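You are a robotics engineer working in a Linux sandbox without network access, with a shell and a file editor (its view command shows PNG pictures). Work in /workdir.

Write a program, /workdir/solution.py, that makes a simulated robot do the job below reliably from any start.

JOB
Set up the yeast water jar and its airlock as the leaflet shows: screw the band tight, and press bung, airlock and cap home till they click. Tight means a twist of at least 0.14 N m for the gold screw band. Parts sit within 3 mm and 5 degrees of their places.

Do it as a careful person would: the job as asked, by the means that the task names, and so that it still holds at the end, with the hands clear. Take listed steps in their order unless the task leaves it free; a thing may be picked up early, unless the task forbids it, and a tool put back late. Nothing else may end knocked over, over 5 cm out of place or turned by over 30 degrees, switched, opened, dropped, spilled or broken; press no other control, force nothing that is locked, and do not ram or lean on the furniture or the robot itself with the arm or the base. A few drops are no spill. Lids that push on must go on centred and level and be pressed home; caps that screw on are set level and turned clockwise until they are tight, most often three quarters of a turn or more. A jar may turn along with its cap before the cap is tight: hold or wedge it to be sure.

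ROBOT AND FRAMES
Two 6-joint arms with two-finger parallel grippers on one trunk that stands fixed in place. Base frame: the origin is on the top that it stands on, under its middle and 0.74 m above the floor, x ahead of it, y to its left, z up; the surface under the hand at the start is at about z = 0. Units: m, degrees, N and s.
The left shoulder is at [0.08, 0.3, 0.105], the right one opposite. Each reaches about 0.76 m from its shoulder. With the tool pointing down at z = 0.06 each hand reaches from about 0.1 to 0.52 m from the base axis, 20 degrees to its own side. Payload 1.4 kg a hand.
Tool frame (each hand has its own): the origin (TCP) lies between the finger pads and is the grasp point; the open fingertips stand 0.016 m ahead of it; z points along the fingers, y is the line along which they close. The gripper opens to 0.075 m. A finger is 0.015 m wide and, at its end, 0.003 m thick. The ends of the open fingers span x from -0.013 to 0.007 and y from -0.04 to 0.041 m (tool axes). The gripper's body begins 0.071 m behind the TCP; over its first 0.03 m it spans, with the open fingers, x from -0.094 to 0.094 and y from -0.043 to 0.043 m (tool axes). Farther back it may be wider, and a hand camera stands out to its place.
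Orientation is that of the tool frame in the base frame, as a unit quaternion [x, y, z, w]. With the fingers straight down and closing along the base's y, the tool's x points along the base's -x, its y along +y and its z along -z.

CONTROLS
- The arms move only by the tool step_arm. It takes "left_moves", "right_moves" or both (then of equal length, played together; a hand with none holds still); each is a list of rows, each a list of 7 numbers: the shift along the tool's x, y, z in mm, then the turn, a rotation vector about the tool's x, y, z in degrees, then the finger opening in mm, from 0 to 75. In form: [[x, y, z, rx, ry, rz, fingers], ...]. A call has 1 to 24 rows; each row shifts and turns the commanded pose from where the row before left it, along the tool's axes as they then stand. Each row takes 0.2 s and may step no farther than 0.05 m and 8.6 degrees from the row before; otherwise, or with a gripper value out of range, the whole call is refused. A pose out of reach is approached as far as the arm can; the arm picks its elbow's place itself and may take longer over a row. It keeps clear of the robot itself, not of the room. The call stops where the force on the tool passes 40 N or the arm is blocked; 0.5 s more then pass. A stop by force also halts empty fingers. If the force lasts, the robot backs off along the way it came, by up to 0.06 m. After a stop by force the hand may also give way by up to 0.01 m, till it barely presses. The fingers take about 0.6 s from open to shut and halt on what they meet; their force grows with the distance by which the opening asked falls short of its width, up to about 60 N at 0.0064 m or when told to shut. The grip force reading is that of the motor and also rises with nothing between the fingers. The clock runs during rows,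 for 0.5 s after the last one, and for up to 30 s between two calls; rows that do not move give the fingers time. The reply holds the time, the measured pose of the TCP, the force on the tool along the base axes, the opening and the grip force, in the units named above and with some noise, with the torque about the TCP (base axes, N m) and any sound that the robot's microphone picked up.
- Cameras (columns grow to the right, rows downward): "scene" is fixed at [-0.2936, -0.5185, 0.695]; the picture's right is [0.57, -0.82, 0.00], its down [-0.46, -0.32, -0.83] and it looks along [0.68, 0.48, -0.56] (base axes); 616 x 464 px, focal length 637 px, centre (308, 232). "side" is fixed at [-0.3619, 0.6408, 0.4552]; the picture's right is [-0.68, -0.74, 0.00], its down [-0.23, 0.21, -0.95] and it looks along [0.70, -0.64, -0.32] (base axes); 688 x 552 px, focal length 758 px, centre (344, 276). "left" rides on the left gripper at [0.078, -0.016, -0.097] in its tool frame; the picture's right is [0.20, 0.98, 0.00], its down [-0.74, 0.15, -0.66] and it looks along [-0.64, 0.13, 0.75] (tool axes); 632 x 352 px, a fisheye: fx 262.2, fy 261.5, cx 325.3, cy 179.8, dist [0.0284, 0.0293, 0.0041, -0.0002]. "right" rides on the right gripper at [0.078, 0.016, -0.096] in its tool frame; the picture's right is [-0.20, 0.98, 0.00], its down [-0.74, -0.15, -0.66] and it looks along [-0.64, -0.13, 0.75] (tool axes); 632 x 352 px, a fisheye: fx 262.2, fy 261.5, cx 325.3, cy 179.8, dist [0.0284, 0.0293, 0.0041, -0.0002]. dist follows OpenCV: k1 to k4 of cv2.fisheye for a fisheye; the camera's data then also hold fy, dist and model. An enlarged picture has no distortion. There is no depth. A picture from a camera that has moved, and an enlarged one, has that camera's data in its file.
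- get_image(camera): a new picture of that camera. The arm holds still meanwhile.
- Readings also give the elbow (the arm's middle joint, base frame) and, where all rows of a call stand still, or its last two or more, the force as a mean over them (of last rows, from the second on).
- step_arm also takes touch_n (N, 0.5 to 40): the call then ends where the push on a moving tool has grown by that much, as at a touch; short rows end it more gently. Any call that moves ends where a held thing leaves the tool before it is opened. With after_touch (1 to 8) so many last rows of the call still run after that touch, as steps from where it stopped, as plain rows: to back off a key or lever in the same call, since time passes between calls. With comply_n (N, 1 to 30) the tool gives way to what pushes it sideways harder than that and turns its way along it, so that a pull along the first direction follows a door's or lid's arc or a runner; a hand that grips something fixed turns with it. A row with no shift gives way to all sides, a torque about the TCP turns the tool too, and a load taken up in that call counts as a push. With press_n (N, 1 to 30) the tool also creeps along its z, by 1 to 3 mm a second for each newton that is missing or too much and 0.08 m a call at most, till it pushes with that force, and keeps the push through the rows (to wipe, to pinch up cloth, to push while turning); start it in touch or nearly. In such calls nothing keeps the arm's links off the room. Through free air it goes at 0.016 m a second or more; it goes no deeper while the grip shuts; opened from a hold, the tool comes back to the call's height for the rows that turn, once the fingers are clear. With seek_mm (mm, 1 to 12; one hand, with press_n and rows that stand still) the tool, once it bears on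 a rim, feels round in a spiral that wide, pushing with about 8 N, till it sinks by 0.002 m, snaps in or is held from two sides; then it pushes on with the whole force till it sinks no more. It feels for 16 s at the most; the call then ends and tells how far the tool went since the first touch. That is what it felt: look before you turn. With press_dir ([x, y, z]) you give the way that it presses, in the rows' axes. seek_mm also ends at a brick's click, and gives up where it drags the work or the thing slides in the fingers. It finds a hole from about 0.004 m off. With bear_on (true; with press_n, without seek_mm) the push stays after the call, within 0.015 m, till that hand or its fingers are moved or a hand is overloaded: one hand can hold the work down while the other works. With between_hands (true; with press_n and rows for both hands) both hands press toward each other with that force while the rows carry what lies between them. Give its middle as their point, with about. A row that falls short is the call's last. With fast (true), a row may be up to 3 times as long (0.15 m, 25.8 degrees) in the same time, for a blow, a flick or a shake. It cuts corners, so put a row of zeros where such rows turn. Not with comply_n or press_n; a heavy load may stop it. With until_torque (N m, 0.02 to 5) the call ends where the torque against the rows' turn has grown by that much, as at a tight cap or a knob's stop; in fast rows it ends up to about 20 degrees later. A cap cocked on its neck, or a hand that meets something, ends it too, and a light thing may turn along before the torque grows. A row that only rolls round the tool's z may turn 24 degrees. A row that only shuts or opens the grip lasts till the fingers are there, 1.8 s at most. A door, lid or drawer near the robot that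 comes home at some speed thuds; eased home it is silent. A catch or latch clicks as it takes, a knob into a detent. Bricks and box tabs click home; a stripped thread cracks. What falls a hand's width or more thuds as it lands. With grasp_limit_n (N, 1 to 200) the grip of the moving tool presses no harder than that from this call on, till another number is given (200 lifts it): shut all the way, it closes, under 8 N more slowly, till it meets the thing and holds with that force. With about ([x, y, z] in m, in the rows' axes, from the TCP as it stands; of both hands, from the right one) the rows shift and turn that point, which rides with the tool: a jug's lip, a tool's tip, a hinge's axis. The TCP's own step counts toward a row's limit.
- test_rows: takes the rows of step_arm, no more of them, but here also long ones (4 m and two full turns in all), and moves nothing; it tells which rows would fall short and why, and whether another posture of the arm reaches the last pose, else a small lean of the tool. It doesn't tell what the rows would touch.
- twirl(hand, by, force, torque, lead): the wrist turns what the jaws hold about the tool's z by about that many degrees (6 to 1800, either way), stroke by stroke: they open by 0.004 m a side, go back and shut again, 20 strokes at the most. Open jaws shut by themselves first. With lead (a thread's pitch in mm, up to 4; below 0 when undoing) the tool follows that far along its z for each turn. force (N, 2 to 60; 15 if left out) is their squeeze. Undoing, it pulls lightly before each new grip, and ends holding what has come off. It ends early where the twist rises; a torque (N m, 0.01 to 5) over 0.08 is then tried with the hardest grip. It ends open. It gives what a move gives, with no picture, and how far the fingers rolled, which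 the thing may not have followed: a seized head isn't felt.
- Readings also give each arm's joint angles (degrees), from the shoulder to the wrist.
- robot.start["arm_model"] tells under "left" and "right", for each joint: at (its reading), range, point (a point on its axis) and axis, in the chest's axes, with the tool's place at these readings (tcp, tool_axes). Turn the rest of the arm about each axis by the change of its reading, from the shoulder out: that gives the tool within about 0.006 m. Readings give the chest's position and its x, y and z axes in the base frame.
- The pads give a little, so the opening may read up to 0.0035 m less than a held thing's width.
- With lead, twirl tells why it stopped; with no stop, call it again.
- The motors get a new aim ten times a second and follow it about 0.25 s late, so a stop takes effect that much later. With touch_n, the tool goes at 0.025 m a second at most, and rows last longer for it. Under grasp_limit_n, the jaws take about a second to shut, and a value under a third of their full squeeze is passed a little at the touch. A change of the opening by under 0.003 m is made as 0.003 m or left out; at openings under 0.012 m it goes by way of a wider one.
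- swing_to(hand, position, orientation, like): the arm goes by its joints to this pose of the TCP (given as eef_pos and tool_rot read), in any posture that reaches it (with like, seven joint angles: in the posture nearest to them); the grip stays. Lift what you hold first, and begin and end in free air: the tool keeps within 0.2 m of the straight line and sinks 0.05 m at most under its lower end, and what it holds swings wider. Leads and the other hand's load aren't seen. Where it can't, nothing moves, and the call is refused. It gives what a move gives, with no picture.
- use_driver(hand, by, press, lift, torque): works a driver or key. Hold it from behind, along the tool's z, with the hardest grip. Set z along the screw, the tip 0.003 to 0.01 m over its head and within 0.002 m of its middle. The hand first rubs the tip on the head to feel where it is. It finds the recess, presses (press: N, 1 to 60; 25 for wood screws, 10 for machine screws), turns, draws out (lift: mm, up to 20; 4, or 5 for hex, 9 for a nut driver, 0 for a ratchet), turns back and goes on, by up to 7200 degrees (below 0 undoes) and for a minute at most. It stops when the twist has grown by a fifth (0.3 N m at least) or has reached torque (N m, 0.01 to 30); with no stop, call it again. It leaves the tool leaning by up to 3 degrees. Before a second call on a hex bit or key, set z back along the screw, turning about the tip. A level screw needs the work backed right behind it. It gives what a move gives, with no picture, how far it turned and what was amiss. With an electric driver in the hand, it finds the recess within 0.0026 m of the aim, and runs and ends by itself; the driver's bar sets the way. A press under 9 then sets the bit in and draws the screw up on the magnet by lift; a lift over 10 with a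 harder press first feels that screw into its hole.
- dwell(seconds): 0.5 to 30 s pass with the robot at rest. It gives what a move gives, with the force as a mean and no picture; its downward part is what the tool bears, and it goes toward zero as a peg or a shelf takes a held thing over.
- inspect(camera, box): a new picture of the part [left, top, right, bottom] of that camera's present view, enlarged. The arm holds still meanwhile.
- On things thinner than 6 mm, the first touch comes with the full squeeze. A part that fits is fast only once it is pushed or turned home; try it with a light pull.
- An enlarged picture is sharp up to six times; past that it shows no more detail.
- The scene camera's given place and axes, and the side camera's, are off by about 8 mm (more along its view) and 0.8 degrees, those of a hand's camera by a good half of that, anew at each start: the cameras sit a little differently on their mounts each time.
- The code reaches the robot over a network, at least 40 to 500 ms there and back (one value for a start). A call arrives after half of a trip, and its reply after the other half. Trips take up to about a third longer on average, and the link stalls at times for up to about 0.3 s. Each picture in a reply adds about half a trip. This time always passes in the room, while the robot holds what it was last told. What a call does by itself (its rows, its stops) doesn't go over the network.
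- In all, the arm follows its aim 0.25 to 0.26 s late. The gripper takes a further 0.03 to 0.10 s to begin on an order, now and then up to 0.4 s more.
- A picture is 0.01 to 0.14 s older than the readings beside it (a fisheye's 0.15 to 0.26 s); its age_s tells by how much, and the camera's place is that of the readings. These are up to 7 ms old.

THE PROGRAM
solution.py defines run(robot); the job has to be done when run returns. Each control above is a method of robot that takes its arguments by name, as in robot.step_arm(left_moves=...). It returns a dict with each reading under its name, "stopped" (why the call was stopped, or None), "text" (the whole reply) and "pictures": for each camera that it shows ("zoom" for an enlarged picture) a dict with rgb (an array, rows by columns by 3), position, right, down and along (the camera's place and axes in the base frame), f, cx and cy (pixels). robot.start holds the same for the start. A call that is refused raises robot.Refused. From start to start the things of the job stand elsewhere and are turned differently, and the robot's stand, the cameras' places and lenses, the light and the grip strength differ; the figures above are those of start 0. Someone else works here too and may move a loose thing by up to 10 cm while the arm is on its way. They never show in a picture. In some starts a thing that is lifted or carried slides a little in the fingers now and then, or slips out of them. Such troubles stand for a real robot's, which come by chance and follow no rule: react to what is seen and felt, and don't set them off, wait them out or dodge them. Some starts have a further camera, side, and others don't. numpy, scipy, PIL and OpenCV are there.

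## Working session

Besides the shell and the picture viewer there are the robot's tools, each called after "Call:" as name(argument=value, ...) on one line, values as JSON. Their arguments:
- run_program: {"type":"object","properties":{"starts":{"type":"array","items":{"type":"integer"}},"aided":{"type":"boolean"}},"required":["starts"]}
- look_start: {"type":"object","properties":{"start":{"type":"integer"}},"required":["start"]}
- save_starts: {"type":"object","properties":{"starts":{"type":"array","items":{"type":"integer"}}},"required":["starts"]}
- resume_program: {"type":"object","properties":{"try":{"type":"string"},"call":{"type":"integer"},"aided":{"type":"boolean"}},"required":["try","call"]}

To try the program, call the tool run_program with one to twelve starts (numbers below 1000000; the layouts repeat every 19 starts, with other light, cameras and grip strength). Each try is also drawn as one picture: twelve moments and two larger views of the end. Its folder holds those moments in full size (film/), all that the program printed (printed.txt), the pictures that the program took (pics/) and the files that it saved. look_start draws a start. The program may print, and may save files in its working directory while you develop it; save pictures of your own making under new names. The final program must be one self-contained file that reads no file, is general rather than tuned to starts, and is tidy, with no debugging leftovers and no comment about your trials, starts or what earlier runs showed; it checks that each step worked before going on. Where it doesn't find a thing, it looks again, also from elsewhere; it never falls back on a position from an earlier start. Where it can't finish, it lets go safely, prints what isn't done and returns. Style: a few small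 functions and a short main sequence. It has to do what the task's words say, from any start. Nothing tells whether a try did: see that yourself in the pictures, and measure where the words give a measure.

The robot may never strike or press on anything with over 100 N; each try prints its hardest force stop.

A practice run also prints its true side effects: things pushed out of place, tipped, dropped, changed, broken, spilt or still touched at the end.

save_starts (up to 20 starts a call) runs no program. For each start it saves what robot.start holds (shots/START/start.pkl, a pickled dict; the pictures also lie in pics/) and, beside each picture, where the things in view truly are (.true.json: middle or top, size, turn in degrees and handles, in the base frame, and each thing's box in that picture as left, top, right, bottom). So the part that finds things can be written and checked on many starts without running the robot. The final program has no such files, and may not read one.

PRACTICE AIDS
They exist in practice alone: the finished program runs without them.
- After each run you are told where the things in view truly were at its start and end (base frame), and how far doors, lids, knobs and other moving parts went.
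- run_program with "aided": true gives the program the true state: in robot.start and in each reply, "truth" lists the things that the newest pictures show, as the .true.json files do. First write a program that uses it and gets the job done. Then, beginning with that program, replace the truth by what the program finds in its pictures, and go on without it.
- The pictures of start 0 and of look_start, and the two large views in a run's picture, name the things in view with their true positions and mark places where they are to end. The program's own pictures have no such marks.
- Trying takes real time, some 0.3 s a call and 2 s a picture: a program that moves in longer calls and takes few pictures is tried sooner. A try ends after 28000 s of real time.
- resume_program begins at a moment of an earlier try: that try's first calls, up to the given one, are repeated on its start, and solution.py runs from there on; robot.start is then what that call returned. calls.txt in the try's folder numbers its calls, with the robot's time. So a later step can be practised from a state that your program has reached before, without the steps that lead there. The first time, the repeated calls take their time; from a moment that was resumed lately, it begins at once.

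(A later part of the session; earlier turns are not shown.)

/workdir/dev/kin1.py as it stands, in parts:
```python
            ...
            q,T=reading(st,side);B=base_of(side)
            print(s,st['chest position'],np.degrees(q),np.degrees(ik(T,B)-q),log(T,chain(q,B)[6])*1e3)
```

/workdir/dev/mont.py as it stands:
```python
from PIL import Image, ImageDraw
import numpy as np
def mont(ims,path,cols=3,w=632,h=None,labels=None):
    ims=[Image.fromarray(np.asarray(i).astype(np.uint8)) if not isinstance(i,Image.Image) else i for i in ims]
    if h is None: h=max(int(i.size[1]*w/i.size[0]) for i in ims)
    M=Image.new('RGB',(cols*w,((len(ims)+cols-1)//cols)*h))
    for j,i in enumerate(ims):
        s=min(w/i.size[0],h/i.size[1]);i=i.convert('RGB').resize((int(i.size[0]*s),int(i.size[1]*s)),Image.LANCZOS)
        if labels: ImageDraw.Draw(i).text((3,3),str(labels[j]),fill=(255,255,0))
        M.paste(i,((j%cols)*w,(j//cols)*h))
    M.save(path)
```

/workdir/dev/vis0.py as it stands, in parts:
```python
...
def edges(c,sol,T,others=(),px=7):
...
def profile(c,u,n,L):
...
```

View /workdir/start0/pics/000_scene.png

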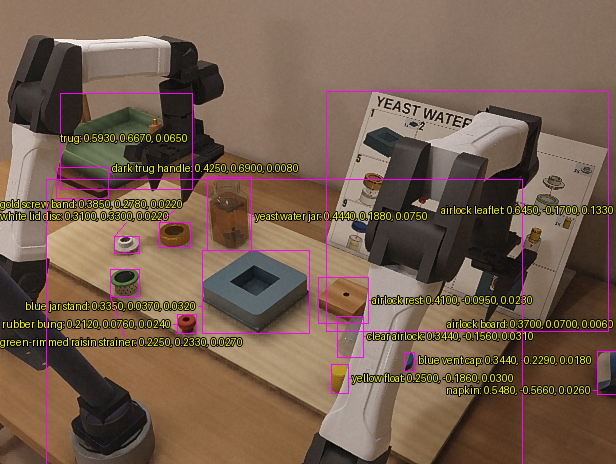

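```bash
mkdir -p /workdir/src; cd /workdir/src; cat > a_geom.py <<'E'
"""Sets up the yeast water jar and its airlock.

The hand cameras find the parts by colour and measure them by fitting outlines. The stand serves
as a gauge for the arms' reading errors. One arm carries a part while the other watches from the
side. Lengths are in metres and angles in radians, except in the tables of shapes (mm).
"""
import cv2
import numpy as np
from scipy.optimize import least_squares
from scipy.spatial.transform import Rotation

MM, DEG = 0.001, np.pi / 180
BOARD_TOP = 12 * MM
UP = np.array([0.0, 0.0, 1.0])
inv, norm = np.linalg.inv, np.linalg.norm
random = np.random.default_rng(0)


class Trouble(Exception):
    """A step did not work out."""


# ---------------------------------------------------------------- poses

def pose(R=np.eye(3), p=(0, 0, 0)):
    T = np.zeros(np.broadcast_shapes(np.shape(R)[:-2], np.shape(p)[:-1]) + (4, 4))
    T[..., :3, :3], T[..., :3, 3], T[..., 3, 3] = R, p, 1
    return T


def turn(axis, angle):
    R, i, j = np.zeros(np.shape(angle) + (3, 3)), (axis + 1) % 3, (axis + 2) % 3
    R[..., axis, axis], R[..., i, i], R[..., j, j] = 1, np.cos(angle), np.cos(angle)
    R[..., j, i], R[..., i, j] = np.sin(angle), -np.sin(angle)
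    return R


def aimed(heading, tilt):
    """Tool axes that point down, tilted toward the heading, with the jaws closing level."""
    return turn(2, heading) @ turn(1, np.pi - np.asarray(tilt))


def apply(T, points):
    return points @ T[..., :3, :3].swapaxes(-1, -2) + (T[:3, 3] if T.ndim == 2 else T[..., None, :3, 3])


def shifted(T, shift):
    return pose(T[..., :3, :3], T[..., :3, 3] + shift)


def twist(x):
    return pose(Rotation.from_rotvec(x[3:]).as_matrix(), x[:3])


def untwist(T):
    return np.concatenate([T[..., :3, 3], Rotation.from_matrix(T[..., :3, :3]).as_rotvec()], -1)


def unit(v):
    return v / np.maximum(norm(v, axis=-1, keepdims=True), 1e-12)


def heading(v):
    return np.arctan2(v[..., 1], v[..., 0])


def wrap(angle, period=2 * np.pi):
    return (angle + period / 2) % period - period / 2


def grid(*axes):
    return np.stack(np.meshgrid(*axes, indexing='ij'), -1).reshape(-1, len(axes))


def spread(mm, degrees):
    """Standard deviations of a pose: three shifts and three turns."""
    return np.r_[np.ones(3) * mm * MM, np.ones(3) * degrees * DEG]


E
cat > b_arm.py <<'E'
# ---------------------------------------------------------------- the arm

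LINKS = np.array([[0, 0, 0], [20, 0, 0], [0, 0, 264], [-60, 0, 245], [0, 0, 74], [0, 0, 0], [44, 0, 166.3]]) * MM
AXES = [2, 1, 1, 1, 0, 2]
LIMITS = np.array([[-140, -88, 2, -88, -88, -118], [140, 118, 175, 88, 88, 118]]) * DEG
STIFFNESS = np.array([80, 80, 80, 10, 10, 10])
FRICTION = np.array([0.5, 1.0, 1.0, 1.0, 0.8, 0.75]) * DEG     # how far a moving joint trails its aim
KICK = np.array([0.9, 1.8, 1.5, 1.5, 1.3, 1.2]) * DEG          # the one-row pulse that just frees it
BACKLASH = np.array([0.15, 0.05, 0.03, 0.03, 0.08, 0.08]) * DEG
SAG = np.array([0, 0.05, 0.1, 0.2, 0.7, 0.6]) * DEG            # unread bend per N m
MASSES = [(1, 1.2, [0, 0, 0.13]), (2, 1.0, [-0.03, 0, 0.12]), (3, 0.75, [0, 0, 0.054]), (5, 0.7, [0.014, 0, 0.076])]
# What calibration finds: the base's pose, the joints' zeros, their sag and the camera's mount.
ERROR_SPREAD = np.r_[spread(6, 1), np.full(6, 2 * DEG), 0.6 * SAG + 1e-6, spread(4, 0.5)]


def chain(q, base):
    """The frames of the six joints and of the tool."""
    frames = [base]
    for i in range(6):
        frames.append(frames[-1] @ pose(turn(AXES[i], q[..., i]), LINKS[i]))
    return frames[1:] + [frames[-1] @ pose(p=LINKS[6])]


def solve_joints(T, base):
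    T = inv(base) @ T
    wrist = T[..., :3, 3] - T[..., :3, :3] @ LINKS[6]
    R = turn(2, -heading(wrist)) @ T[..., :3, :3]
    pitch = wrap(np.arctan2(R[..., 0, 2], R[..., 2, 2]) - 2.4) + 2.4
    r = norm(wrist[..., :2], axis=-1) - LINKS[1, 0] - LINKS[4, 2] * np.sin(pitch)
    z = wrist[..., 2] - LINKS[4, 2] * np.cos(pitch)
    upper, fore = norm(LINKS[2]), norm(LINKS[3])
    bend = np.arccos(np.clip((r * r + z * z - upper ** 2 - fore ** 2) / (2 * upper * fore), -1, 1))
    shoulder = np.arctan2(r, z) - np.arctan2(fore * np.sin(bend), upper + fore * np.cos(bend))
    elbow = np.where(bend > 0.2, bend - np.arctan2(LINKS[3, 0], LINKS[3, 2]), -1)
    return np.stack([heading(wrist), shoulder, elbow, pitch - shoulder - elbow,
                     -np.arcsin(R[..., 1, 2].clip(-1, 1)), np.arctan2(R[..., 1, 0], R[..., 1, 1])], -1)


def room(q):
    """How far the joints are from their limits."""
    return np.minimum(q - LIMITS[0], LIMITS[1] - q).min(-1)


def jacobian(frames, point):
    axes = np.stack([F[..., :3, a] for F, a in zip(frames, AXES)], -2)
    arms = np.stack([point - F[..., :3, 3] for F in frames[:6]], -2)
    return np.concatenate([np.cross(axes, arms), axes], -1).swapaxes(-1, -2)


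def weight_torques(q, base):
    frames = chain(q, base)
    return sum(-9.81 * kg * (np.arange(6) <= link) * jacobian(frames, (frames[link] @ [*at, 1])[..., :3])[..., 2, :]
               for link, kg, at in MASSES)


class Arm:
    """One arm. Joint angles are as the motors read them; poses are where the tool truly is."""

    def __init__(self, robot, side):
        self.robot, self.side, self.sign = robot, side, 1 if side == 'left' else -1
        self.mirror = np.where([1, 0, 0, 0, 1, 1], -self.sign, 1)
        self.base = pose(p=[0.06, 0.3 * self.sign, 0.105])
        self.errors, self.slack, self.q = np.zeros(24), np.zeros(6), None
        self.kick = np.array([KICK, KICK])
        self.held, self.grip, self.opening = None, None, 75 * MM
        self.read(robot.start)
        self.aim = self.q.copy()
        self.lens = robot.start['pictures'][side]
        self.mount = inv(chain(self.q, self.base)[6]) @ camera_pose(self.lens)

    def read(self, reply):
        """Takes the readings; the joint angles are refined with the finer reading of the TCP."""
        get = lambda name: np.array(reply[f'{self.side}_{name}'], float)
        q = (np.delete(get('joint angles'), 2) - [0, 0, 0, 0, 90, 0]) * DEG * self.mirror
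        frames = chain(q, self.base)
        J = jacobian(frames, frames[6][:3, 3])[:3]
        self.moved_to(q + J.T @ np.linalg.solve(J @ J.T + 0.02 * np.eye(3), get('eef_pos') - frames[6][:3, 3]))
        self.gap, self.force, self.reply = float(get('finger_gap')), get('contact_force'), reply

    def moved_to(self, q):
        if self.q is not None:
            self.slack = np.clip(self.slack + q - self.q, -BACKLASH, BACKLASH)
        self.q = q

    def bend(self, q, errors):
        return errors[6:12] + (SAG + errors[12:18]) * weight_torques(q, self.base)

    def frames(self, q=None, errors=None, slack=None):
        q, errors = self.q if q is None else q, self.errors if errors is None else errors
        slack = self.slack if slack is None else slack
        return chain(q - slack + self.bend(q, errors), self.base @ twist(errors[:6]))

    def tool(self, q=None):
        return self.frames(q)[6]

    def eye(self, errors=None):
        """The camera's pose in the tool frame."""
        return self.mount @ twist((self.errors if errors is None else errors)[18:])

    def joints(self, T):
        q = solve_joints(T, self.base @ twist(self.errors[:6]))
        return q + self.slack - self.bend(q - self.errors[6:12], self.errors)

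    def yielding(self, q, force, point):
        """How far past q to aim, so that the tool exerts this force at the point (tool frame)."""
        frames = self.frames(q)
        return np.asarray(force) @ jacobian(frames, (frames[6] @ [*point, 1])[..., :3])[..., :3, :] / STIFFNESS

    def rows(self, aims):
        tools = chain(np.vstack([self.aim, aims]), self.base)[6]
        return untwist(inv(tools[:-1]) @ tools[1:]) / spread(1, 1)

    def send(self, aims, **options):
        """Plays joint aims, one a row. Returns why it stopped, if it did."""
        for i in range(0, len(aims), 24):
            part = np.array(aims[i:i + 24])
            rows = np.c_[self.rows(part), np.full(len(part), self.opening / MM)]
            reply = self.robot.step_arm(**{f'{self.side}_moves': rows.tolist()}, **options)
            self.read(reply)
            self.aim = part[-1]
            stop = reply['stopped'] or ('out of reach' if 'out of reach' in reply['text'] else None)
            if stop:
                self.aim = self.q.copy()
                return stop

    def glide(self, aim, pace=1.0):
        """Rows from the present aim to this one, easing in and out."""
        size = np.abs(self.rows(np.linspace(self.aim, aim, 21)[1:]))
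        count = 20 * max(norm(size[:, :3], axis=1).max() / 45, norm(size[:, 3:], axis=1).max() / 8) / pace
        steps = np.ones(int(np.ceil(count)) + 1)
        steps[[0, -1]] = 0.5
        return list(self.aim + (aim - self.aim) * (np.cumsum(steps) / steps.sum())[:, None])

    def load(self, q):
        return self.yielding(q, UP * self.held.weight, apply(self.grip, self.held.middle)) if self.held else 0 * q

    def go(self, q, pace=1.0):
        """Goes to q, aiming past it by what friction and load will take."""
        ahead = FRICTION * np.clip((q - self.q) / (0.5 * DEG), -1, 1)
        stop = self.send(self.glide(q + self.load(q) + ahead, pace))
        if stop:
            raise Trouble(f'the {self.side} arm stopped: {stop}')

    def nudge(self, q):
        """Brings the joints nearer to q with one short pulse each, and learns the pulses' size."""
        way = np.sign(q - self.q) * (np.abs(q - self.q) > 0.04 * DEG)
        which, before, rest = ((way > 0).astype(int), np.arange(6)), self.q, q + self.load(q)
        self.send(self.glide(rest)[:-2] + [rest + way * self.kick[which], rest])
        stuck = way * (self.q - before) < 0.03 * DEG
        change = np.clip(way * (q - self.q), -0.5 * DEG, 0.5 * DEG) + 0.15 * DEG * stuck * np.abs(way)
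        self.kick[which] = np.clip(self.kick[which] + change, 0, 2 * KICK)

    def settle(self, T, within=0.8 * MM):
        for _ in range(8):
            error = untwist(inv(T) @ self.tool())
            if norm(error[:3]) < within and norm(error[3:]) < 0.6 * DEG:
                break
            self.nudge(self.joints(T))

    def jaws(self, opening, force=200):
        self.opening = min(opening, 75 * MM)
        self.send([self.aim], grasp_limit_n=force)

    def synchronise(self):
        """Tells the motors their aim outright; rows only give steps from it."""
        T = chain(self.aim, self.base)[6]
        like = np.insert(self.aim * self.mirror / DEG + [0, 0, 0, 0, 90, 0], 2, 0)
        self.read(self.robot.swing_to(hand=self.side, position=T[:3, 3].tolist(), like=like.tolist(),
                                      orientation=Rotation.from_matrix(T[:3, :3]).as_quat().tolist()))

    def look(self, point=None, size=None):
        """A picture from the hand camera; with a point, enlarged to a field of that size around it."""
        if point is None:
            picture = self.robot.get_image(camera=self.side)['pictures'][self.side]
        else:
            whole = View(self.lens, self.tool() @ self.eye())
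            half = max(53, whole.f[0] * size / norm(point - whole.pose[:3, 3]) / 2)
            middle = np.clip(whole.project(point), 30, whole.size - 30)
            box = np.r_[np.maximum(middle - half, 0), np.minimum(middle + half, whole.size)]
            picture = self.robot.inspect(camera=self.side, box=box.astype(int).tolist())['pictures']['zoom']
        self.moved_to(solve_joints(camera_pose(picture) @ inv(self.mount), self.base))
        return View(picture, self.tool() @ self.eye(), self)


def hand_distance(points, gap):
    """Roughly how far points in the tool frame lie outside the gripper."""
    x, y, z = points[..., 0] / MM, np.abs(points[..., 1]) / MM, points[..., 2] / MM
    half = gap / 2 / MM
    outer = half + np.maximum(3 + 0.15 * (16 - z), 6 - 0.32 * z)
    slope = np.minimum(0.77 * (-4 - x) - 0.63 * (16 - z), z + 40 + 0.3 * np.minimum(-50 - x, 50))
    pieces = [(x - 7, slope, -94 - x, z - 16, -62 - z, half - y, y - outer),
              (x - 7, -94 - x, z + 58, -88 - z, y - 45),
              (np.hypot(x + 44, y) - 30, z + 80, -200 - z)]
    return MM * np.min([np.max(np.broadcast_arrays(*piece), 0) for piece in pieces], 0)


E
cat > c_see.py <<'E'
# ---------------------------------------------------------------- outlines in pictures

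def camera_pose(picture):
    axes = np.array([picture['right'], picture['down'], picture['along']]).T
    return pose(Rotation.from_matrix(axes).as_matrix(), picture['position'])


class View:
    """A picture with its camera's pose, and the hand that took it."""

    def __init__(self, picture, T, arm=None):
        self.rgb, self.pose, self.arm = picture['rgb'], T, arm
        self.f = np.array([picture['f'], picture.get('fy', picture['f'])])
        self.centre, self.size = np.array([picture['cx'], picture['cy']]), np.array(self.rgb.shape[1::-1])
        self.fisheye = [*picture['dist'][::-1], 1] if picture.get('model') == 'fisheye' else None
        if arm:
            self.q, self.slack, self.gap = arm.q.copy(), arm.slack.copy(), arm.gap
            self.smooth = cv2.GaussianBlur(self.rgb.astype(np.float32) / 255, (0, 0), 0.8)

    def project(self, points):
        local = (points - self.pose[:3, 3]) @ self.pose[:3, :3]
        if self.fisheye is None:
            return self.centre + self.f * local[..., :2] / np.maximum(local[..., 2:], 1e-3)
        angle = np.arctan2(norm(local[..., :2], axis=-1, keepdims=True), local[..., 2:])
        return self.centre + self.f * unit(local[..., :2]) * angle * np.polyval(self.fisheye, angle ** 2)

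    def covers(self, pixels):
        inside = ((pixels > 4) & (pixels < self.size - 4)).all(-1)
        return inside if self.fisheye is None else inside & (norm(pixels - self.centre, axis=-1) < 300)

    def sample(self, image, pixels):
        flat = (pixels - 0.5).astype(np.float32).reshape(-1, 1, 2)
        parts = [cv2.remap(image, flat[i:i + 30000], None, cv2.INTER_LINEAR, borderMode=cv2.BORDER_REPLICATE)
                 for i in range(0, len(flat), 30000)]
        return np.concatenate(parts).reshape(pixels.shape[:-1] + image.shape[2:])


class Thing:
    """A thing shaped by a closed profile of (radius, height, core) in mm: a square core, grown by the radius."""

    def __init__(self, name, profile, clear=False, faint=(), long=1.0, weight=0.0):
        self.name, self.clear, self.faint, self.weight = name, clear, faint, weight
        self.profile = np.array([(*corner, 0)[:3] for corner in profile], float) * MM
        self.stretch = np.array([1, long])
        self.rounding, _, self.core = self.profile[(self.profile[:, 0] + self.profile[:, 2]).argmax()]
        self.radius, self.height = self.rounding + self.core, self.profile[:, 1].max()
        self.middle = UP * self.height / 2
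        self.pose = None

    def centre(self):
        return apply(self.pose, self.middle)

    def radial(self, points, core):
        d = np.abs(points[..., :2]) - np.asarray(core)[..., None] * self.stretch
        return norm(np.maximum(d, 0), axis=-1) + np.minimum(d.max(-1), 0)

    def distance(self, points):
        """Roughly how far points lie outside the thing's hull."""
        local = apply(inv(self.pose), points)
        return np.maximum(self.radial(local, self.core) - self.rounding, np.abs(local[..., 2] - self.middle[2]) - self.middle[2])

    def contains(self, points):
        near = self.distance(points) < 0
        local = apply(inv(self.pose), points[near])
        inside = np.zeros(len(local), bool)
        for a, b in zip(self.profile, np.roll(self.profile, -1, 0)):
            if a[1] != b[1]:
                t = (local[:, 2] - a[1]) / (b[1] - a[1])
                inside ^= (t >= 0) & (t < 1) & (self.radial(local, a[2] + t * (b[2] - a[2])) < a[0] + t * (b[0] - a[0]) - 1e-4)
        near[near] = inside
        return near

    def outline(self, eye, step):
        """Points on the thing's edges and contours as seen from the eye, and their directions (own frame)."""
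        points, directions = [], []
        along = lambda length: (np.arange(int(length / step + 0.3)) + 0.5)[:, None] / max(int(length / step + 0.3), 1)
        for i, ((r, z, c), (r2, z2, c2)) in enumerate(zip(self.profile, np.roll(self.profile, -1, 0))):
            for quarter in range(4) if r + c > 0 else ():
                R = turn(2, quarter * np.pi / 2)
                corner, other = (np.r_[(R @ v)[:2] * self.stretch, 0] for v in ([1, 1, 0], [1, -1, 0]))
                if i not in self.faint:
                    angle = (quarter + along(r * np.pi / 2)[:, 0]) * np.pi / 2
                    ring, side = turn(2, angle), along(c * norm(corner - other))
                    points += [c * corner + r * ring[:, :, 0] + z * UP, c * (other + side * (corner - other)) + r * R[:, 0] + z * UP]
                    directions += [ring[:, :, 1], 0 * side + R[:, 1]]
                if z != z2 and r2 + c2 > 0:
                    sight = eye - c * corner
                    graze = (r + (r2 - r) * (eye[2] - z) / (z2 - z)) / norm(sight[:2])
                    for out in turn(2, heading(sight) + np.array([-1, 1]) * np.arccos(np.clip(graze, -1, 1)))[:, :, 0]:
                        if abs(graze) < 1 and (out * corner >= 0).all() or r == r2 == 0:
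                            a, b, t = c * corner + r * out + z * UP, c2 * corner + r2 * out + z2 * UP, along(abs(z2 - z))
                            points.append(a + t * (b - a))
                            directions.append(0 * t + unit(b - a))
        return np.vstack(points), np.vstack(directions)


def unhidden(eye, points, things=(), hands=()):
    """Which points the eye sees past these things and grippers (pose, gap)."""
    reach = np.r_[np.arange(0.6, 20, 0.8), np.arange(20, 140, 3)][:, None] * MM
    rays = points[:, None] + unit(eye - points)[:, None] * reach
    seen = np.ones(len(points), bool)
    for thing in things:
        if not thing.clear:
            seen &= ~thing.contains(rays).any(1)
    for T, gap in hands:
        rays = points[:, None] + (eye - points)[:, None] * np.r_[np.linspace(0, 0.1, 12), np.linspace(0.12, 0.9, 50)][:, None]
        seen &= hand_distance(apply(inv(T), rays), gap).min(1) > 1 * MM
    return seen


def visible_outline(view, thing, others=(), hands=(), spacing=7):
    eye = view.pose[:3, 3]
    points, directions = thing.outline(apply(inv(thing.pose), eye), spacing * norm(eye - thing.centre()) / view.f[0])
    keep = view.covers(view.project(apply(thing.pose, points)))
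    own = (view.pose @ inv(view.arm.eye()), view.gap)
    keep[keep] = unhidden(eye, apply(thing.pose, points[keep]), {thing, *others}, [own, *hands])
    return points[keep], directions[keep]


def in_picture(view, T, points, directions):
    """The pixels of outline points, and the outline's normals there."""
    pixels = view.project(apply(T, points))
    along = unit(view.project(apply(T, points + 1e-4 * directions)) - pixels)
    return pixels, along[..., ::-1] * [-1, 1]


def contrast(a, b):
    """The step between two colours, with a change of hue counting for more than one of shade."""
    step = (a - b) / ((a + b) / 2 + 0.16)
    shade = step.mean(-1)
    return np.sqrt(shade ** 2 + 4 * ((step - shade[..., None]) ** 2).sum(-1))


def nearest_edges(view, pixels, normals, reach):
    """How far along each normal the picture has an edge, and how clear that is."""
    s = np.arange(-reach - 1, reach + 1.01, 0.5)
    lines = pixels[:, None] + s[:, None] * normals[:, None]
    colours = sum(view.sample(view.smooth, lines + side * normals[:, None, ::-1] * [1, -1]) for side in (-2, 0, 2)) / 3
    strength = contrast(colours[:, 2:], colours[:, :-2])
    before, at, after, s = strength[:, :-2], strength[:, 1:-1], strength[:, 2:], s[2:-2]
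    peak = np.where((at >= before) & (at > after) & (at > 0.006), at, 0)
    best = np.arange(len(pixels)), (peak / (peak + 0.03) * np.exp(-1.4 * (s / reach) ** 2)).argmax(1)
    offset = s[best[1]] + 0.25 * (before - after)[best] / np.minimum((before - 2 * at + after)[best], -1e-9)
    return np.where(peak[best] > 0, offset, 0), (peak[best] / (peak[best] + 0.02)) ** 2


def sensitivity(view, T, world, normals):
    """How the outline's pixels move along their normals with a twist of the frame T."""
    pixels = view.project(world)
    pull = np.stack([((view.project(world + 1e-6 * axis) - pixels) * normals).sum(1) for axis in np.eye(3)], 1) / 1e-6
    return np.c_[pull @ T[:3, :3], np.cross(world - T[:3, 3], pull) @ T[:3, :3]]


def fit(views, things, free, others=(), hands=(), reaches=(10, 7, 5, 3, 2, 2)):
    """Lays the things' outlines on the pictures' edges by moving the things and views in free (item: spread).
    Returns the share of each thing's outline that lies on an edge."""
    items, first = list(free), [item.pose for item in free]
    prior = np.concatenate(list(free.values())) ** -2.0
    for count, reach in enumerate(reaches):
        if count % 3 == 0:
            outlines = [(view, thing, *visible_outline(view, thing, [*things, *others], hands)) for view in views for thing in things]
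            outlines = [outline for outline in outlines if len(outline[2])]
            if not outlines:
                return np.zeros(len(things))
        rows = []
        for view, thing, points, directions in outlines:
            pixels, normals = in_picture(view, thing.pose, points, directions)
            J = [sensitivity(view, item.pose, apply(thing.pose, points), normals) * (1 if item is thing else -1)
                 if item in (thing, view) else np.zeros((len(points), 6)) for item in items]
            rows.append((np.hstack(J), *nearest_edges(view, pixels, normals, reach), np.full(len(points), things.index(thing))))
        J, offset, clarity, owner = map(np.concatenate, zip(*rows))
        moved = np.concatenate([untwist(inv(T) @ item.pose) for T, item in zip(first, items)])
        step = np.zeros(len(prior))
        for scale in reach / np.array([1, 2, 4, 4, 5]):
            weight = clarity / (1 + ((J @ step - offset) / scale) ** 2) ** 2 / scale ** 2
            step = np.linalg.solve(J.T @ (J * weight[:, None]) + np.diag(prior), J.T @ (weight * offset) - prior * moved)
        for item, x in zip(items, step.reshape(-1, 6)):
            item.pose = item.pose @ twist(x)
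    hit = (np.abs(J @ step - offset) < 0.8) & (clarity > 0.1)
    return np.array([hit[owner == k].sum() / max((owner == k).sum(), 10) for k in range(len(things))])


def search(views, thing, poses, shifts, blur=1.0):
    """Puts the thing at the pose and shift where its outline meets the most edges. Returns that share."""
    best, images = (-1, None), [cv2.GaussianBlur(view.smooth, (0, 0), blur) for view in views]
    for T in poses:
        thing.pose, total, count = T, np.zeros(len(shifts)), 0
        for view, image in zip(views, images):
            points, directions = visible_outline(view, thing, spacing=4 * blur)
            pick = random.permutation(len(points))[:120]
            if len(pick):
                pixels, normals = in_picture(view, shifted(T, shifts), points[pick], directions[pick])
                across, along = (contrast(view.sample(image, pixels + blur * n), view.sample(image, pixels - blur * n)) ** 2
                                 for n in (normals, normals[..., ::-1] * [1, -1]))
                total += (np.maximum((across - along) / (across + along + 0.03 ** 2), 0) ** 2 * view.covers(pixels)).sum(1)
                count += len(pick)
        best = max(best, (total.max() / max(count, 20), shifted(T, shifts[total.argmax()])), key=lambda found: found[0])
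    thing.pose = best[1]
    return best[0]


E
cat > /workdir/build.sh <<'E'
#!/bin/bash
cd /workdir/src; cat [a-z]_*.py > /workdir/dev/main.py
E
chmod +x /workdir/build.sh; /workdir/build.sh; cd /workdir; cat > solution.py <<'E'
import sys;sys.path.insert(0,'/workdir/dev')
from main import *
import pickle
# r, z, bearing, heading, tilt (toward own side positive)
SURVEY=[(.30,.20,30,35,16),(.30,.20,-5,-5,16),(.30,.20,-40,-45,16),(.28,.20,-70,-85,16),(.36,.20,-30,-100,15)]
def spot(a,r,z,b,h,t):
    b*=a.sign*DEG
    return a.joints(pose(aimed(h*a.sign*DEG,t*DEG),[a.base[0,3]+r*np.cos(b),a.base[1,3]+r*np.sin(b),z]))
def run(robot):
    arms=[Arm(robot,s) for s in ('left','right')];out=[]
    for a in arms:
        T=a.tool();q=a.joints(pose(T[:3,:3]@turn(1,-12*DEG),[*T[:2,3],.19]));a.go(q,.6);a.go(spot(a,.25,.25,45,45,25));a.synchronise()
    for a in arms:
        for s in SURVEY[:4]:
            q=spot(a,*s);print(np.round(q/DEG),room(q)/DEG);a.go(q);a.send([a.q]);v=a.look();v.arm=None;v.smooth=None;out.append((a.side,v))
        a.go(spot(a,.25,.25,45,45,25))
    pickle.dump((robot.start,out),open('views.pkl','wb'))
E
python3 - <<'E'
import sys;sys.path.insert(0,'/workdir')
from solution import *
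class R: start=pickle.load(open('/workdir/shots/0/start.pkl','rb'))
for sd in ('left','right'):
  a=Arm(R,sd)
  for s in SURVEY+[(.25,.25,45,45,25)]:
    q=spot(a,*s);print(np.round(q/DEG),room(q)/DEG,(a.tool(q)@a.eye())[:3,3],len(a.glide(q)),np.abs(a.rows(a.glide(q))).max(0).round(1))
E
```

```text
[30.  3. 83. 77. -1. -5.] 10.564479464144812 [0.24542585 0.37842871 0.27140922] 6 [ 5.9 35.8 19.9  1.6  3.5  6.8]
[-5.  3. 83. 77. -0. -0.] 10.630173011501238 [0.25587334 0.26683652 0.27140929] 4 [ 9.5  7.3 31.9  0.1  5.8  1.9]
[-40.   3.  83.  77.   1.   5.] 10.564479464144812 [0.20641079 0.16798486 0.27140934] 8 [ 5.8 32.2 13.6  1.3  2.5  6.5]
[-70.  -1.  87.  78.   4.  15.] 10.146804125786282 [0.13096782 0.1370861  0.27140797] 12 [ 6.6 36.2  9.   1.6  1.5  7.7]
[-30.  22.  59.  93.  14.  69.] -5.468174916587168 [0.37351394 0.2219555  0.27318615] 14 [15.8 12.3  7.   1.   1.1  7.7]
[ 45. -12.  86.  80.   0.  -0.] 7.788482719754208 [0.16894568 0.38636664 0.30457745] 9 [ 9.1 32.8 21.4  2.3  3.4  5.5]
[-30.   3.  83.  77.   1.   5.] 10.564479464144812 [ 0.24560067 -0.37875873  0.27060292] 6 [ 6.6 35.7 18.1  1.6  3.7  6.9]
[ 5.  3. 83. 77.  0.  0.] 10.630173011501238 [ 0.25621939 -0.26697695  0.27060299] 4 [10.4  7.6 28.9  0.1  6.   1.8]
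[40.  3. 83. 77. -1. -5.] 10.564479464144812 [ 0.20676615 -0.16787     0.27060304] 8 [ 6.1 32.3 12.3  1.3  2.5  6.5]
[ 70.  -1.  87.  78.  -4. -15.] 10.146804125786282 [ 0.1311662  -0.13676969  0.27060167] 12 [ 6.7 36.3  8.2  1.6  1.6  7.7]
[ 30.  22.  59.  93. -14. -69.] -5.468174916587168 [ 0.37362611 -0.22161241  0.27237418] 14 [15.7 12.4  6.3  1.   1.1  7.7]
[-45. -12.  86.  80.  -0.   0.] 7.788482719754208 [ 0.16914685 -0.3868083   0.3038331 ] 9 [ 9.3 32.7 20.3  2.3  3.4  5.5]
```

```bash
cd /workdir; python3 - <<'E'
s=open('solution.py').read()
s=s.replace("q=spot(a,*s);print(np.round(q/DEG),room(q)/DEG);a.go(q);a.send([a.q]);v=a.look();v.arm=None;v.smooth=None;out.append((a.side,v))","q=spot(a,*s);a.go(q);a.send([a.q]);p=robot.get_image(camera=a.side)['pictures'][a.side];out.append((a.side,p,a.slack.copy(),a.gap))")
open('solution.py','w').write(s)
E
```

```text
(no output)
```

Call:
run_program(starts=[20,33,36,37,42,49,53,65], aided=true)

```text
start 20: the program ran to its end; ended at 46 s after 32 calls; force stops 0; side effects: none; picture: runs/010_start20/film.png
truly, at the start (base frame, m): blue jar stand middle [0.357, 0.101, 0.032], turned 108.0 degrees; yeast water jar middle [0.49, 0.179, 0.075], turned -169.0 degrees; green-rimmed raisin strainer middle [0.225, 0.218, 0.027], turned -116.0 degrees; white lid disc middle [0.321, 0.251, 0.022], turned 177.0 degrees; yellow float middle [0.175, 0.042, 0.012], turned -90.0 degrees; gold screw band middle [0.505, 0.3, 0.022], turned -50.0 degrees; rubber bung middle [0.229, -0.094, 0.024], turned 87.0 degrees; clear airlock middle [0.44, -0.038, 0.031], turned -11.0 degrees; blue vent cap middle [0.367, -0.177, 0.018], turned 69.0 degrees; airlock rest middle [0.41, -0.095, 0.023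], turned -90.0 degrees; airlock board middle [0.37, 0.07, 0.006], turned -90.0 degrees; airlock leaflet middle [0.65, -0.155, 0.133], turned -90.0 degrees; napkin middle [0.548, -0.566, 0.026], its own corners [[0.475, -0.494, 0.001], [0.531, -0.618, 0.001], [0.5, -0.659, 0.01], [0.69, -0.5, 0.003]], 23% lying open; dark trug handle middle [0.425, 0.69, 0.008], turned -90.0 degrees; trug middle [0.593, 0.683, 0.065], turned -94.0 degrees
truly, at the end (base frame, m): blue jar stand middle [0.357, 0.101, 0.032], turned 108.0 degrees; yeast water jar middle [0.49, 0.179, 0.075], turned -169.0 degrees; green-rimmed raisin strainer middle [0.225, 0.218, 0.027], turned -116.0 degrees; white lid disc middle [0.321, 0.251, 0.022], turned 177.0 degrees; yellow float middle [0.175, 0.042, 0.012], turned -90.0 degrees; gold screw band middle [0.505, 0.3, 0.022], turned -50.0 degrees; rubber bung middle [0.229, -0.094, 0.024], turned 87.0 degrees; clear airlock middle [0.44, -0.038, 0.031], turned -11.0 degrees; blue vent cap middle [0.367, -0.177, 0.018], turned 69.0 degrees; dark trug handle middle [0.425, 0.69, 0.008], turned -90.0 degrees; napkin middle [0.548, -0.566, 0.026], its own corners [[0.475, -0.494, 0.001], [0.531, -0.618, 0.001], [0.5, -0.659, 0.01], [0.69, -0.5, 0.003]], 23% lying open

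start 33: the program ran to its end; ended at 43 s after 32 calls; force stops 0; side effects: none; picture: runs/010_start33/film.png
truly, at the start (base frame, m): blue jar stand middle [0.377, -0.063, 0.032], turned -93.0 degrees; yeast water jar middle [0.446, 0.082, 0.075], turned -84.0 degrees; green-rimmed raisin strainer middle [0.209, 0.165, 0.027], turned 70.0 degrees; white lid disc middle [0.31, 0.23, 0.022], turned -90.0 degrees; yellow float middle [0.261, -0.31, 0.03], turned 102.0 degrees; gold screw band middle [0.389, 0.311, 0.022], turned 77.0 degrees; rubber bung middle [0.26, -0.142, 0.024], turned -141.0 degrees; clear airlock middle [0.447, -0.256, 0.031], turned -173.0 degrees; blue vent cap middle [0.447, -0.31, 0.018], turned -11.0 degrees; airlock rest middle [0.41, -0.195, 0.023], turned -90.0 degrees; airlock leaflet middle [0.645, -0.27, 0.133], turned -90.0 degrees; airlock board middle [0.37, -0.03, 0.006], turned -90.0 degrees; dark trug handle middle [0.425, 0.59, 0.008], turned -90.0 degrees; trug middle [0.61, 0.563, 0.065], turned -88.0 degrees; napkin middle [0.548, -0.666, 0.026], its own corners [[0.475, -0.594, 0.001], [0.531, -0.718, 0.001], [0.5, -0.759, 0.01], [0.69, -0.6, 0.003]], 23% lying open
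truly, at the end (base frame, m): blue jar stand middle [0.377, -0.063, 0.032], turned -93.0 degrees; yeast water jar middle [0.446, 0.082, 0.075], turned -84.0 degrees; green-rimmed raisin strainer middle [0.209, 0.165, 0.027], turned 70.0 degrees; white lid disc middle [0.31, 0.23, 0.022], turned -90.0 degrees; yellow float middle [0.261, -0.31, 0.03], turned 102.0 degrees; gold screw band middle [0.389, 0.311, 0.022], turned 77.0 degrees; rubber bung middle [0.26, -0.142, 0.024], turned -141.0 degrees; clear airlock middle [0.447, -0.256, 0.031], turned -173.0 degrees; blue vent cap middle [0.447, -0.31, 0.018], turned -11.0 degrees; airlock rest middle [0.41, -0.195, 0.023], turned -90.0 degrees; napkin middle [0.548, -0.666, 0.026], its own corners [[0.475, -0.594, 0.001], [0.531, -0.718, 0.001], [0.5, -0.759, 0.01], [0.69, -0.6, 0.003]], 23% lying open

start 36: the program ran to its end; ended at 40 s after 32 calls; force stops 0; side effects: none; picture: runs/010_start36/film.png
truly, at the start (base frame, m): blue jar stand middle [0.35, 0.17, 0.032], turned -90.0 degrees; yeast water jar middle [0.471, 0.47, 0.075], turned -135.0 degrees; green-rimmed raisin strainer middle [0.232, 0.233, 0.027], turned 58.0 degrees; white lid disc middle [0.327, 0.375, 0.022], turned 175.0 degrees; yellow float middle [0.224, -0.085, 0.03], turned 116.0 degrees; gold screw band middle [0.477, 0.191, 0.022], turned -81.0 degrees; rubber bung middle [0.25, -0.005, 0.024], turned 163.0 degrees; clear airlock middle [0.377, 0.069, 0.041], turned 10.0 degrees; blue vent cap middle [0.469, -0.139, 0.018], turned -135.0 degrees; airlock board middle [0.37, 0.17, 0.006], turned -90.0 degrees; napkin middle [0.548, -0.466, 0.026], its own corners [[0.475, -0.394, 0.001],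 [0.531, -0.518, 0.001], [0.5, -0.559, 0.01], [0.69, -0.4, 0.003]], 23% lying open; airlock rest middle [0.41, 0.005, 0.023], turned -90.0 degrees; airlock leaflet middle [0.645, -0.07, 0.133], turned -90.0 degrees
truly, at the end (base frame, m): blue jar stand middle [0.35, 0.17, 0.032], turned -90.0 degrees; yeast water jar middle [0.471, 0.47, 0.075], turned -135.0 degrees; green-rimmed raisin strainer middle [0.232, 0.233, 0.027], turned 58.0 degrees; white lid disc middle [0.327, 0.375, 0.022], turned 175.0 degrees; yellow float middle [0.224, -0.085, 0.03], turned 116.0 degrees; gold screw band middle [0.477, 0.191, 0.022], turned -81.0 degrees; rubber bung middle [0.25, -0.005, 0.024], turned 163.0 degrees; clear airlock middle [0.377, 0.069, 0.041], turned 10.0 degrees; blue vent cap middle [0.469, -0.139, 0.018], turned -135.0 degrees; napkin middle [0.548, -0.466, 0.026], its own corners [[0.475, -0.394, 0.001], [0.531, -0.518, 0.001], [0.5, -0.559, 0.01], [0.69, -0.4, 0.003]], 23% lying open; airlock board middle [0.37, 0.17, 0.006], turned -90.0 degrees; dark trug handle middle [0.425, 0.79, 0.008], turned -90.0 degrees

start 37: the program ran to its end; ended at 46 s after 32 calls; force stops 0; side effects: none; picture: runs/010_start37/film.png
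truly, at the start (base frame, m): blue jar stand middle [0.284, 0.014, 0.032], turned -135.0 degrees; yeast water jar middle [0.433, 0.05, 0.075], turned -109.0 degrees; green-rimmed raisin strainer middle [0.162, 0.205, 0.027], turned 35.0 degrees; white lid disc middle [0.26, 0.28, 0.022], turned -90.0 degrees; yellow float middle [0.129, 0.014, 0.012], turned 95.0 degrees; gold screw band middle [0.383, 0.282, 0.022], turned -90.0 degrees; rubber bung middle [0.221, -0.114, 0.024], turned 2.0 degrees; clear airlock middle [0.435, -0.28, 0.031], turned -117.0 degrees; blue vent cap middle [0.301, -0.244, 0.018], turned -23.0 degrees; airlock rest middle [0.36, -0.145, 0.023], turned -90.0 degrees; airlock leaflet middle [0.595, -0.22, 0.133], turned -90.0 degrees; airlock board middle [0.32, 0.02, 0.006], turned -90.0 degrees; napkin middle [0.498, -0.616, 0.026], its own corners [[0.425, -0.544, 0.001], [0.481, -0.668, 0.001], [0.45, -0.709, 0.01], [0.64, -0.55, 0.003]], 23% lying open; dark trug handle middle [0.375, 0.64, 0.008], turned -90.0 degrees; trug middle [0.542, 0.63, 0.065], turned -89.0 degrees
truly, at the end (base frame, m): blue jar stand middle [0.284, 0.014, 0.032], turned -135.0 degrees; yeast water jar middle [0.433, 0.05, 0.075], turned -109.0 degrees; green-rimmed raisin strainer middle [0.162, 0.205, 0.027], turned 35.0 degrees; white lid disc middle [0.26, 0.28, 0.022], turned -90.0 degrees; yellow float middle [0.129, 0.014, 0.012], turned 95.0 degrees; gold screw band middle [0.383, 0.282, 0.022], turned -90.0 degrees; rubber bung middle [0.221, -0.114, 0.024], turned 2.0 degrees; clear airlock middle [0.435, -0.28, 0.031], turned -117.0 degrees; blue vent cap middle [0.301, -0.244, 0.018], turned -23.0 degrees; dark trug handle middle [0.375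, 0.64, 0.008], turned -90.0 degrees; napkin middle [0.498, -0.616, 0.026], its own corners [[0.425, -0.544, 0.001], [0.481, -0.668, 0.001], [0.45, -0.709, 0.01], [0.64, -0.55, 0.003]], 23% lying open; trug middle [0.542, 0.63, 0.065], turned -89.0 degrees; airlock rest middle [0.36, -0.145, 0.023], turned -90.0 degrees

start 42: the program ran to its end; ended at 44 s after 32 calls; force stops 0; side effects: none; picture: runs/010_start42/film.png
truly, at the start (base frame, m): blue jar stand middle [0.329, 0.002, 0.032], turned -70.0 degrees; yeast water jar middle [0.324, 0.197, 0.075], turned -163.0 degrees; green-rimmed raisin strainer middle [0.163, 0.202, 0.027], turned 13.0 degrees; white lid disc middle [0.26, 0.28, 0.022], turned -90.0 degrees; yellow float middle [0.229, -0.289, 0.03], turned -175.0 degrees; gold screw band middle [0.382, 0.336, 0.022], turned -14.0 degrees; rubber bung middle [0.223, -0.211, 0.024], turned 143.0 degrees; clear airlock middle [0.411, -0.268, 0.031], turned 69.0 degrees; blue vent cap middle [0.336, -0.283, 0.018], turned 19.0 degrees; airlock rest middle [0.36, -0.145, 0.023], turned -90.0 degrees; airlock leaflet middle [0.595, -0.22, 0.133], turned -90.0 degrees; airlock board middle [0.32, 0.02, 0.006], turned -90.0 degrees; napkin middle [0.498, -0.616, 0.026], its own corners [[0.425, -0.544, 0.001], [0.481, -0.668, 0.001], [0.45, -0.709, 0.01], [0.64, -0.55, 0.003]], 23% lying open; dark trug handle middle [0.375, 0.64, 0.008], turned -90.0 degrees; trug middle [0.547, 0.63, 0.065], turned -93.0 degrees
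truly, at the end (base frame, m): blue jar stand middle [0.329, 0.002, 0.032], turned -70.0 degrees; yeast water jar middle [0.324, 0.197, 0.075], turned -163.0 degrees; green-rimmed raisin strainer middle [0.163, 0.202, 0.027], turned 13.0 degrees; white lid disc middle [0.26, 0.28, 0.022], turned -90.0 degrees; yellow float middle [0.229, -0.289, 0.03], turned -175.0 degrees; gold screw band middle [0.382, 0.336, 0.022], turned -14.0 degrees; rubber bung middle [0.223, -0.211, 0.024], turned 143.0 degrees; clear airlock middle [0.411, -0.268, 0.031], turned 69.0 degrees; blue vent cap middle [0.336, -0.283, 0.018], turned 19.0 degrees; dark trug handle middle [0.375, 0.64, 0.008], turned -90.0 degrees; napkin middle [0.498, -0.616, 0.026], its own corners [[0.425, -0.544, 0.001], [0.481, -0.668, 0.001], [0.45, -0.709, 0.01], [0.64, -0.55, 0.003]], 23% lying open; airlock rest middle [0.36, -0.145, 0.023], turned -90.0 degrees; trug middle [0.547, 0.63, 0.065], turned -93.0 degrees

start 49: the program ran to its end; ended at 40 s after 32 calls; force stops 0; side effects: none; picture: runs/010_start49/film.png
truly, at the start (base frame, m): blue jar stand middle [0.376, -0.076, 0.032], turned 0.0 degrees; yeast water jar middle [0.397, 0.283, 0.075], turned 120.0 degrees; green-rimmed raisin strainer middle [0.255, -0.189, 0.027], turned 75.0 degrees; white lid disc middle [0.31, 0.23, 0.022], turned -90.0 degrees; yellow float middle [0.232, -0.123, 0.03], turned 15.0 degrees; gold screw band middle [0.515, -0.008, 0.022], turned -68.0 degrees; rubber bung middle [0.218, -0.073, 0.024], turned 117.0 degrees; clear airlock middle [0.461, -0.306, 0.031], turned 37.0 degrees; blue vent cap middle [0.429, -0.384, 0.018], turned 107.0 degrees; airlock rest middle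 [0.41, -0.195, 0.023], turned -90.0 degrees; airlock leaflet middle [0.645, -0.27, 0.133], turned -90.0 degrees; airlock board middle [0.37, -0.03, 0.006], turned -90.0 degrees; dark trug handle middle [0.425, 0.59, 0.008], turned -90.0 degrees; trug middle [0.598, 0.564, 0.065], turned -93.0 degrees; napkin middle [0.548, -0.666, 0.026], its own corners [[0.475, -0.594, 0.001], [0.531, -0.718, 0.001], [0.5, -0.759, 0.01], [0.69, -0.6, 0.003]], 23% lying open
truly, at the end (base frame, m): blue jar stand middle [0.376, -0.076, 0.032], turned 0.0 degrees; yeast water jar middle [0.397, 0.283, 0.075], turned 120.0 degrees; green-rimmed raisin strainer middle [0.255, -0.189, 0.027], turned 75.0 degrees; white lid disc middle [0.31, 0.23, 0.022], turned -90.0 degrees; yellow float middle [0.232, -0.123, 0.03], turned 15.0 degrees; gold screw band middle [0.515, -0.008, 0.022], turned -68.0 degrees; rubber bung middle [0.218, -0.073, 0.024], turned 117.0 degrees; clear airlock middle [0.461, -0.306, 0.031], turned 37.0 degrees; blue vent cap middle [0.429, -0.384, 0.018], turned 107.0 degrees; dark trug handle middle [0.425, 0.59, 0.008], turned -90.0 degrees; airlock rest middle [0.41, -0.195, 0.023], turned -90.0 degrees; napkin middle [0.548, -0.666, 0.026], its own corners [[0.475, -0.594, 0.001], [0.531, -0.718, 0.001], [0.5, -0.759, 0.01], [0.69, -0.6, 0.003]], 23% lying open; trug middle [0.598, 0.564, 0.065], turned -93.0 degrees

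start 53: the program ran to its end; ended at 42 s after 32 calls; force stops 0; side effects: none; picture: runs/010_start53/film.png
truly, at the start (base frame, m): blue jar stand middle [0.342, 0.013, 0.032], turned -166.0 degrees; yeast water jar middle [0.477, 0.094, 0.075], turned 5.0 degrees; green-rimmed raisin strainer middle [0.229, 0.199, 0.027], turned 19.0 degrees; white lid disc middle [0.328, 0.168, 0.022], turned 6.0 degrees; yellow float middle [0.202, -0.015, 0.03], turned 164.0 degrees; gold screw band middle [0.48, 0.324, 0.022], turned 100.0 degrees; rubber bung middle [0.272, -0.103, 0.024], turned 87.0 degrees; clear airlock middle [0.506, -0.106, 0.031], turned 53.0 degrees; blue vent cap middle [0.401, -0.35, 0.018], turned 93.0 degrees; airlock rest middle [0.41, -0.145, 0.023], turned -90.0 degrees; airlock leaflet middle [0.645, -0.22, 0.133], turned -90.0 degrees; airlock board middle [0.37, 0.02, 0.006], turned -90.0 degrees; dark trug handle middle [0.425, 0.64, 0.008], turned -90.0 degrees; napkin middle [0.548, -0.616, 0.026], its own corners [[0.475, -0.544, 0.001], [0.531, -0.668, 0.001], [0.5, -0.709, 0.01], [0.69, -0.55, 0.003]], 23% lying open; trug middle [0.593, 0.642, 0.065], turned -92.0 degrees
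truly, at the end (base frame, m): blue jar stand middle [0.342, 0.013, 0.032], turned -166.0 degrees; yeast water jar middle [0.477, 0.094, 0.075], turned 5.0 degrees; green-rimmed raisin strainer middle [0.229, 0.199, 0.027], turned 19.0 degrees; white lid disc middle [0.328, 0.168, 0.022], turned 6.0 degrees; yellow float middle [0.202, -0.015, 0.03], turned 164.0 degrees; gold screw band middle [0.48, 0.324, 0.022], turned 100.0 degrees; rubber bung middle [0.272, -0.103, 0.024], turned 87.0 degrees; clear airlock middle [0.506, -0.106, 0.031], turned 53.0 degrees; blue vent cap middle [0.401, -0.35, 0.018], turned 93.0 degrees; dark trug handle middle [0.425, 0.64, 0.008], turned -90.0 degrees; napkin middle [0.548, -0.616, 0.026], its own corners [[0.475, -0.544, 0.001], [0.531, -0.668, 0.001], [0.5, -0.709, 0.01], [0.69, -0.55, 0.003]], 23% lying open; airlock rest middle [0.41, -0.145, 0.023], turned -90.0 degrees

start 65: the program ran to its end; ended at 42 s after 32 calls; force stops 0; side effects: none; picture: runs/010_start65/film.png
truly, at the start (base frame, m): blue jar stand middle [0.382, 0.215, 0.032], turned 94.0 degrees; yeast water jar middle [0.435, 0.346, 0.075], turned 74.0 degrees; green-rimmed raisin strainer middle [0.221, 0.157, 0.027], turned 12.0 degrees; white lid disc middle [0.328, 0.373, 0.022], turned 59.0 degrees; yellow float middle [0.228, -0.067, 0.03], turned -45.0 degrees; gold screw band middle [0.424, 0.477, 0.022], turned 82.0 degrees; rubber bung middle [0.291, -0.016, 0.024], turned 165.0 degrees; clear airlock middle [0.463, 0.103, 0.031], turned 82.0 degrees; blue vent cap middle [0.439, -0.147, 0.018], turned 148.0 degrees; airlock board middle [0.37, 0.17, 0.006], turned -90.0 degrees; airlock rest middle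 [0.41, 0.005, 0.023], turned -90.0 degrees; napkin middle [0.548, -0.466, 0.026], its own corners [[0.475, -0.394, 0.001], [0.531, -0.518, 0.001], [0.5, -0.559, 0.01], [0.69, -0.4, 0.003]], 23% lying open; airlock leaflet middle [0.645, -0.07, 0.133], turned -90.0 degrees
truly, at the end (base frame, m): blue jar stand middle [0.382, 0.215, 0.032], turned 94.0 degrees; yeast water jar middle [0.435, 0.346, 0.075], turned 74.0 degrees; green-rimmed raisin strainer middle [0.221, 0.157, 0.027], turned 12.0 degrees; white lid disc middle [0.328, 0.373, 0.022], turned 59.0 degrees; yellow float middle [0.228, -0.067, 0.03], turned -45.0 degrees; gold screw band middle [0.424, 0.477, 0.022], turned 82.0 degrees; rubber bung middle [0.291, -0.016, 0.024], turned 165.0 degrees; clear airlock middle [0.463, 0.103, 0.031], turned 82.0 degrees; blue vent cap middle [0.439, -0.147, 0.018], turned 148.0 degrees; napkin middle [0.548, -0.466, 0.026], its own corners [[0.475, -0.394, 0.001], [0.531, -0.518, 0.001], [0.5, -0.559, 0.01], [0.69, -0.4, 0.003]], 23% lying open; airlock board middle [0.37, 0.17, 0.006], turned -90.0 degrees; dark trug handle middle [0.425, 0.79, 0.008], turned -90.0 degrees
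```

```bash
cd /workdir; python3 - <<'E'
import sys;sys.path.insert(0,'dev')
from mont import *
import pickle,glob
ims=[];lab=[]
st,o=pickle.load(open('runs/010_start37/views.pkl','rb'))
for sd,p,_,_ in o: ims.append(p['rgb'][::-1,::-1]);lab.append(sd)
for s,k in ((20,6),(33,5),(36,6),(42,2),(49,5),(53,6),(65,1)):
    st,o=pickle.load(open(f'runs/010_start{s}/views.pkl','rb'));ims.append(o[k][1]['rgb'][::-1,::-1]);lab.append(s)
mont(ims,'pics/w.png',cols=3,labels=lab)
E
```

```text
(no output)
```

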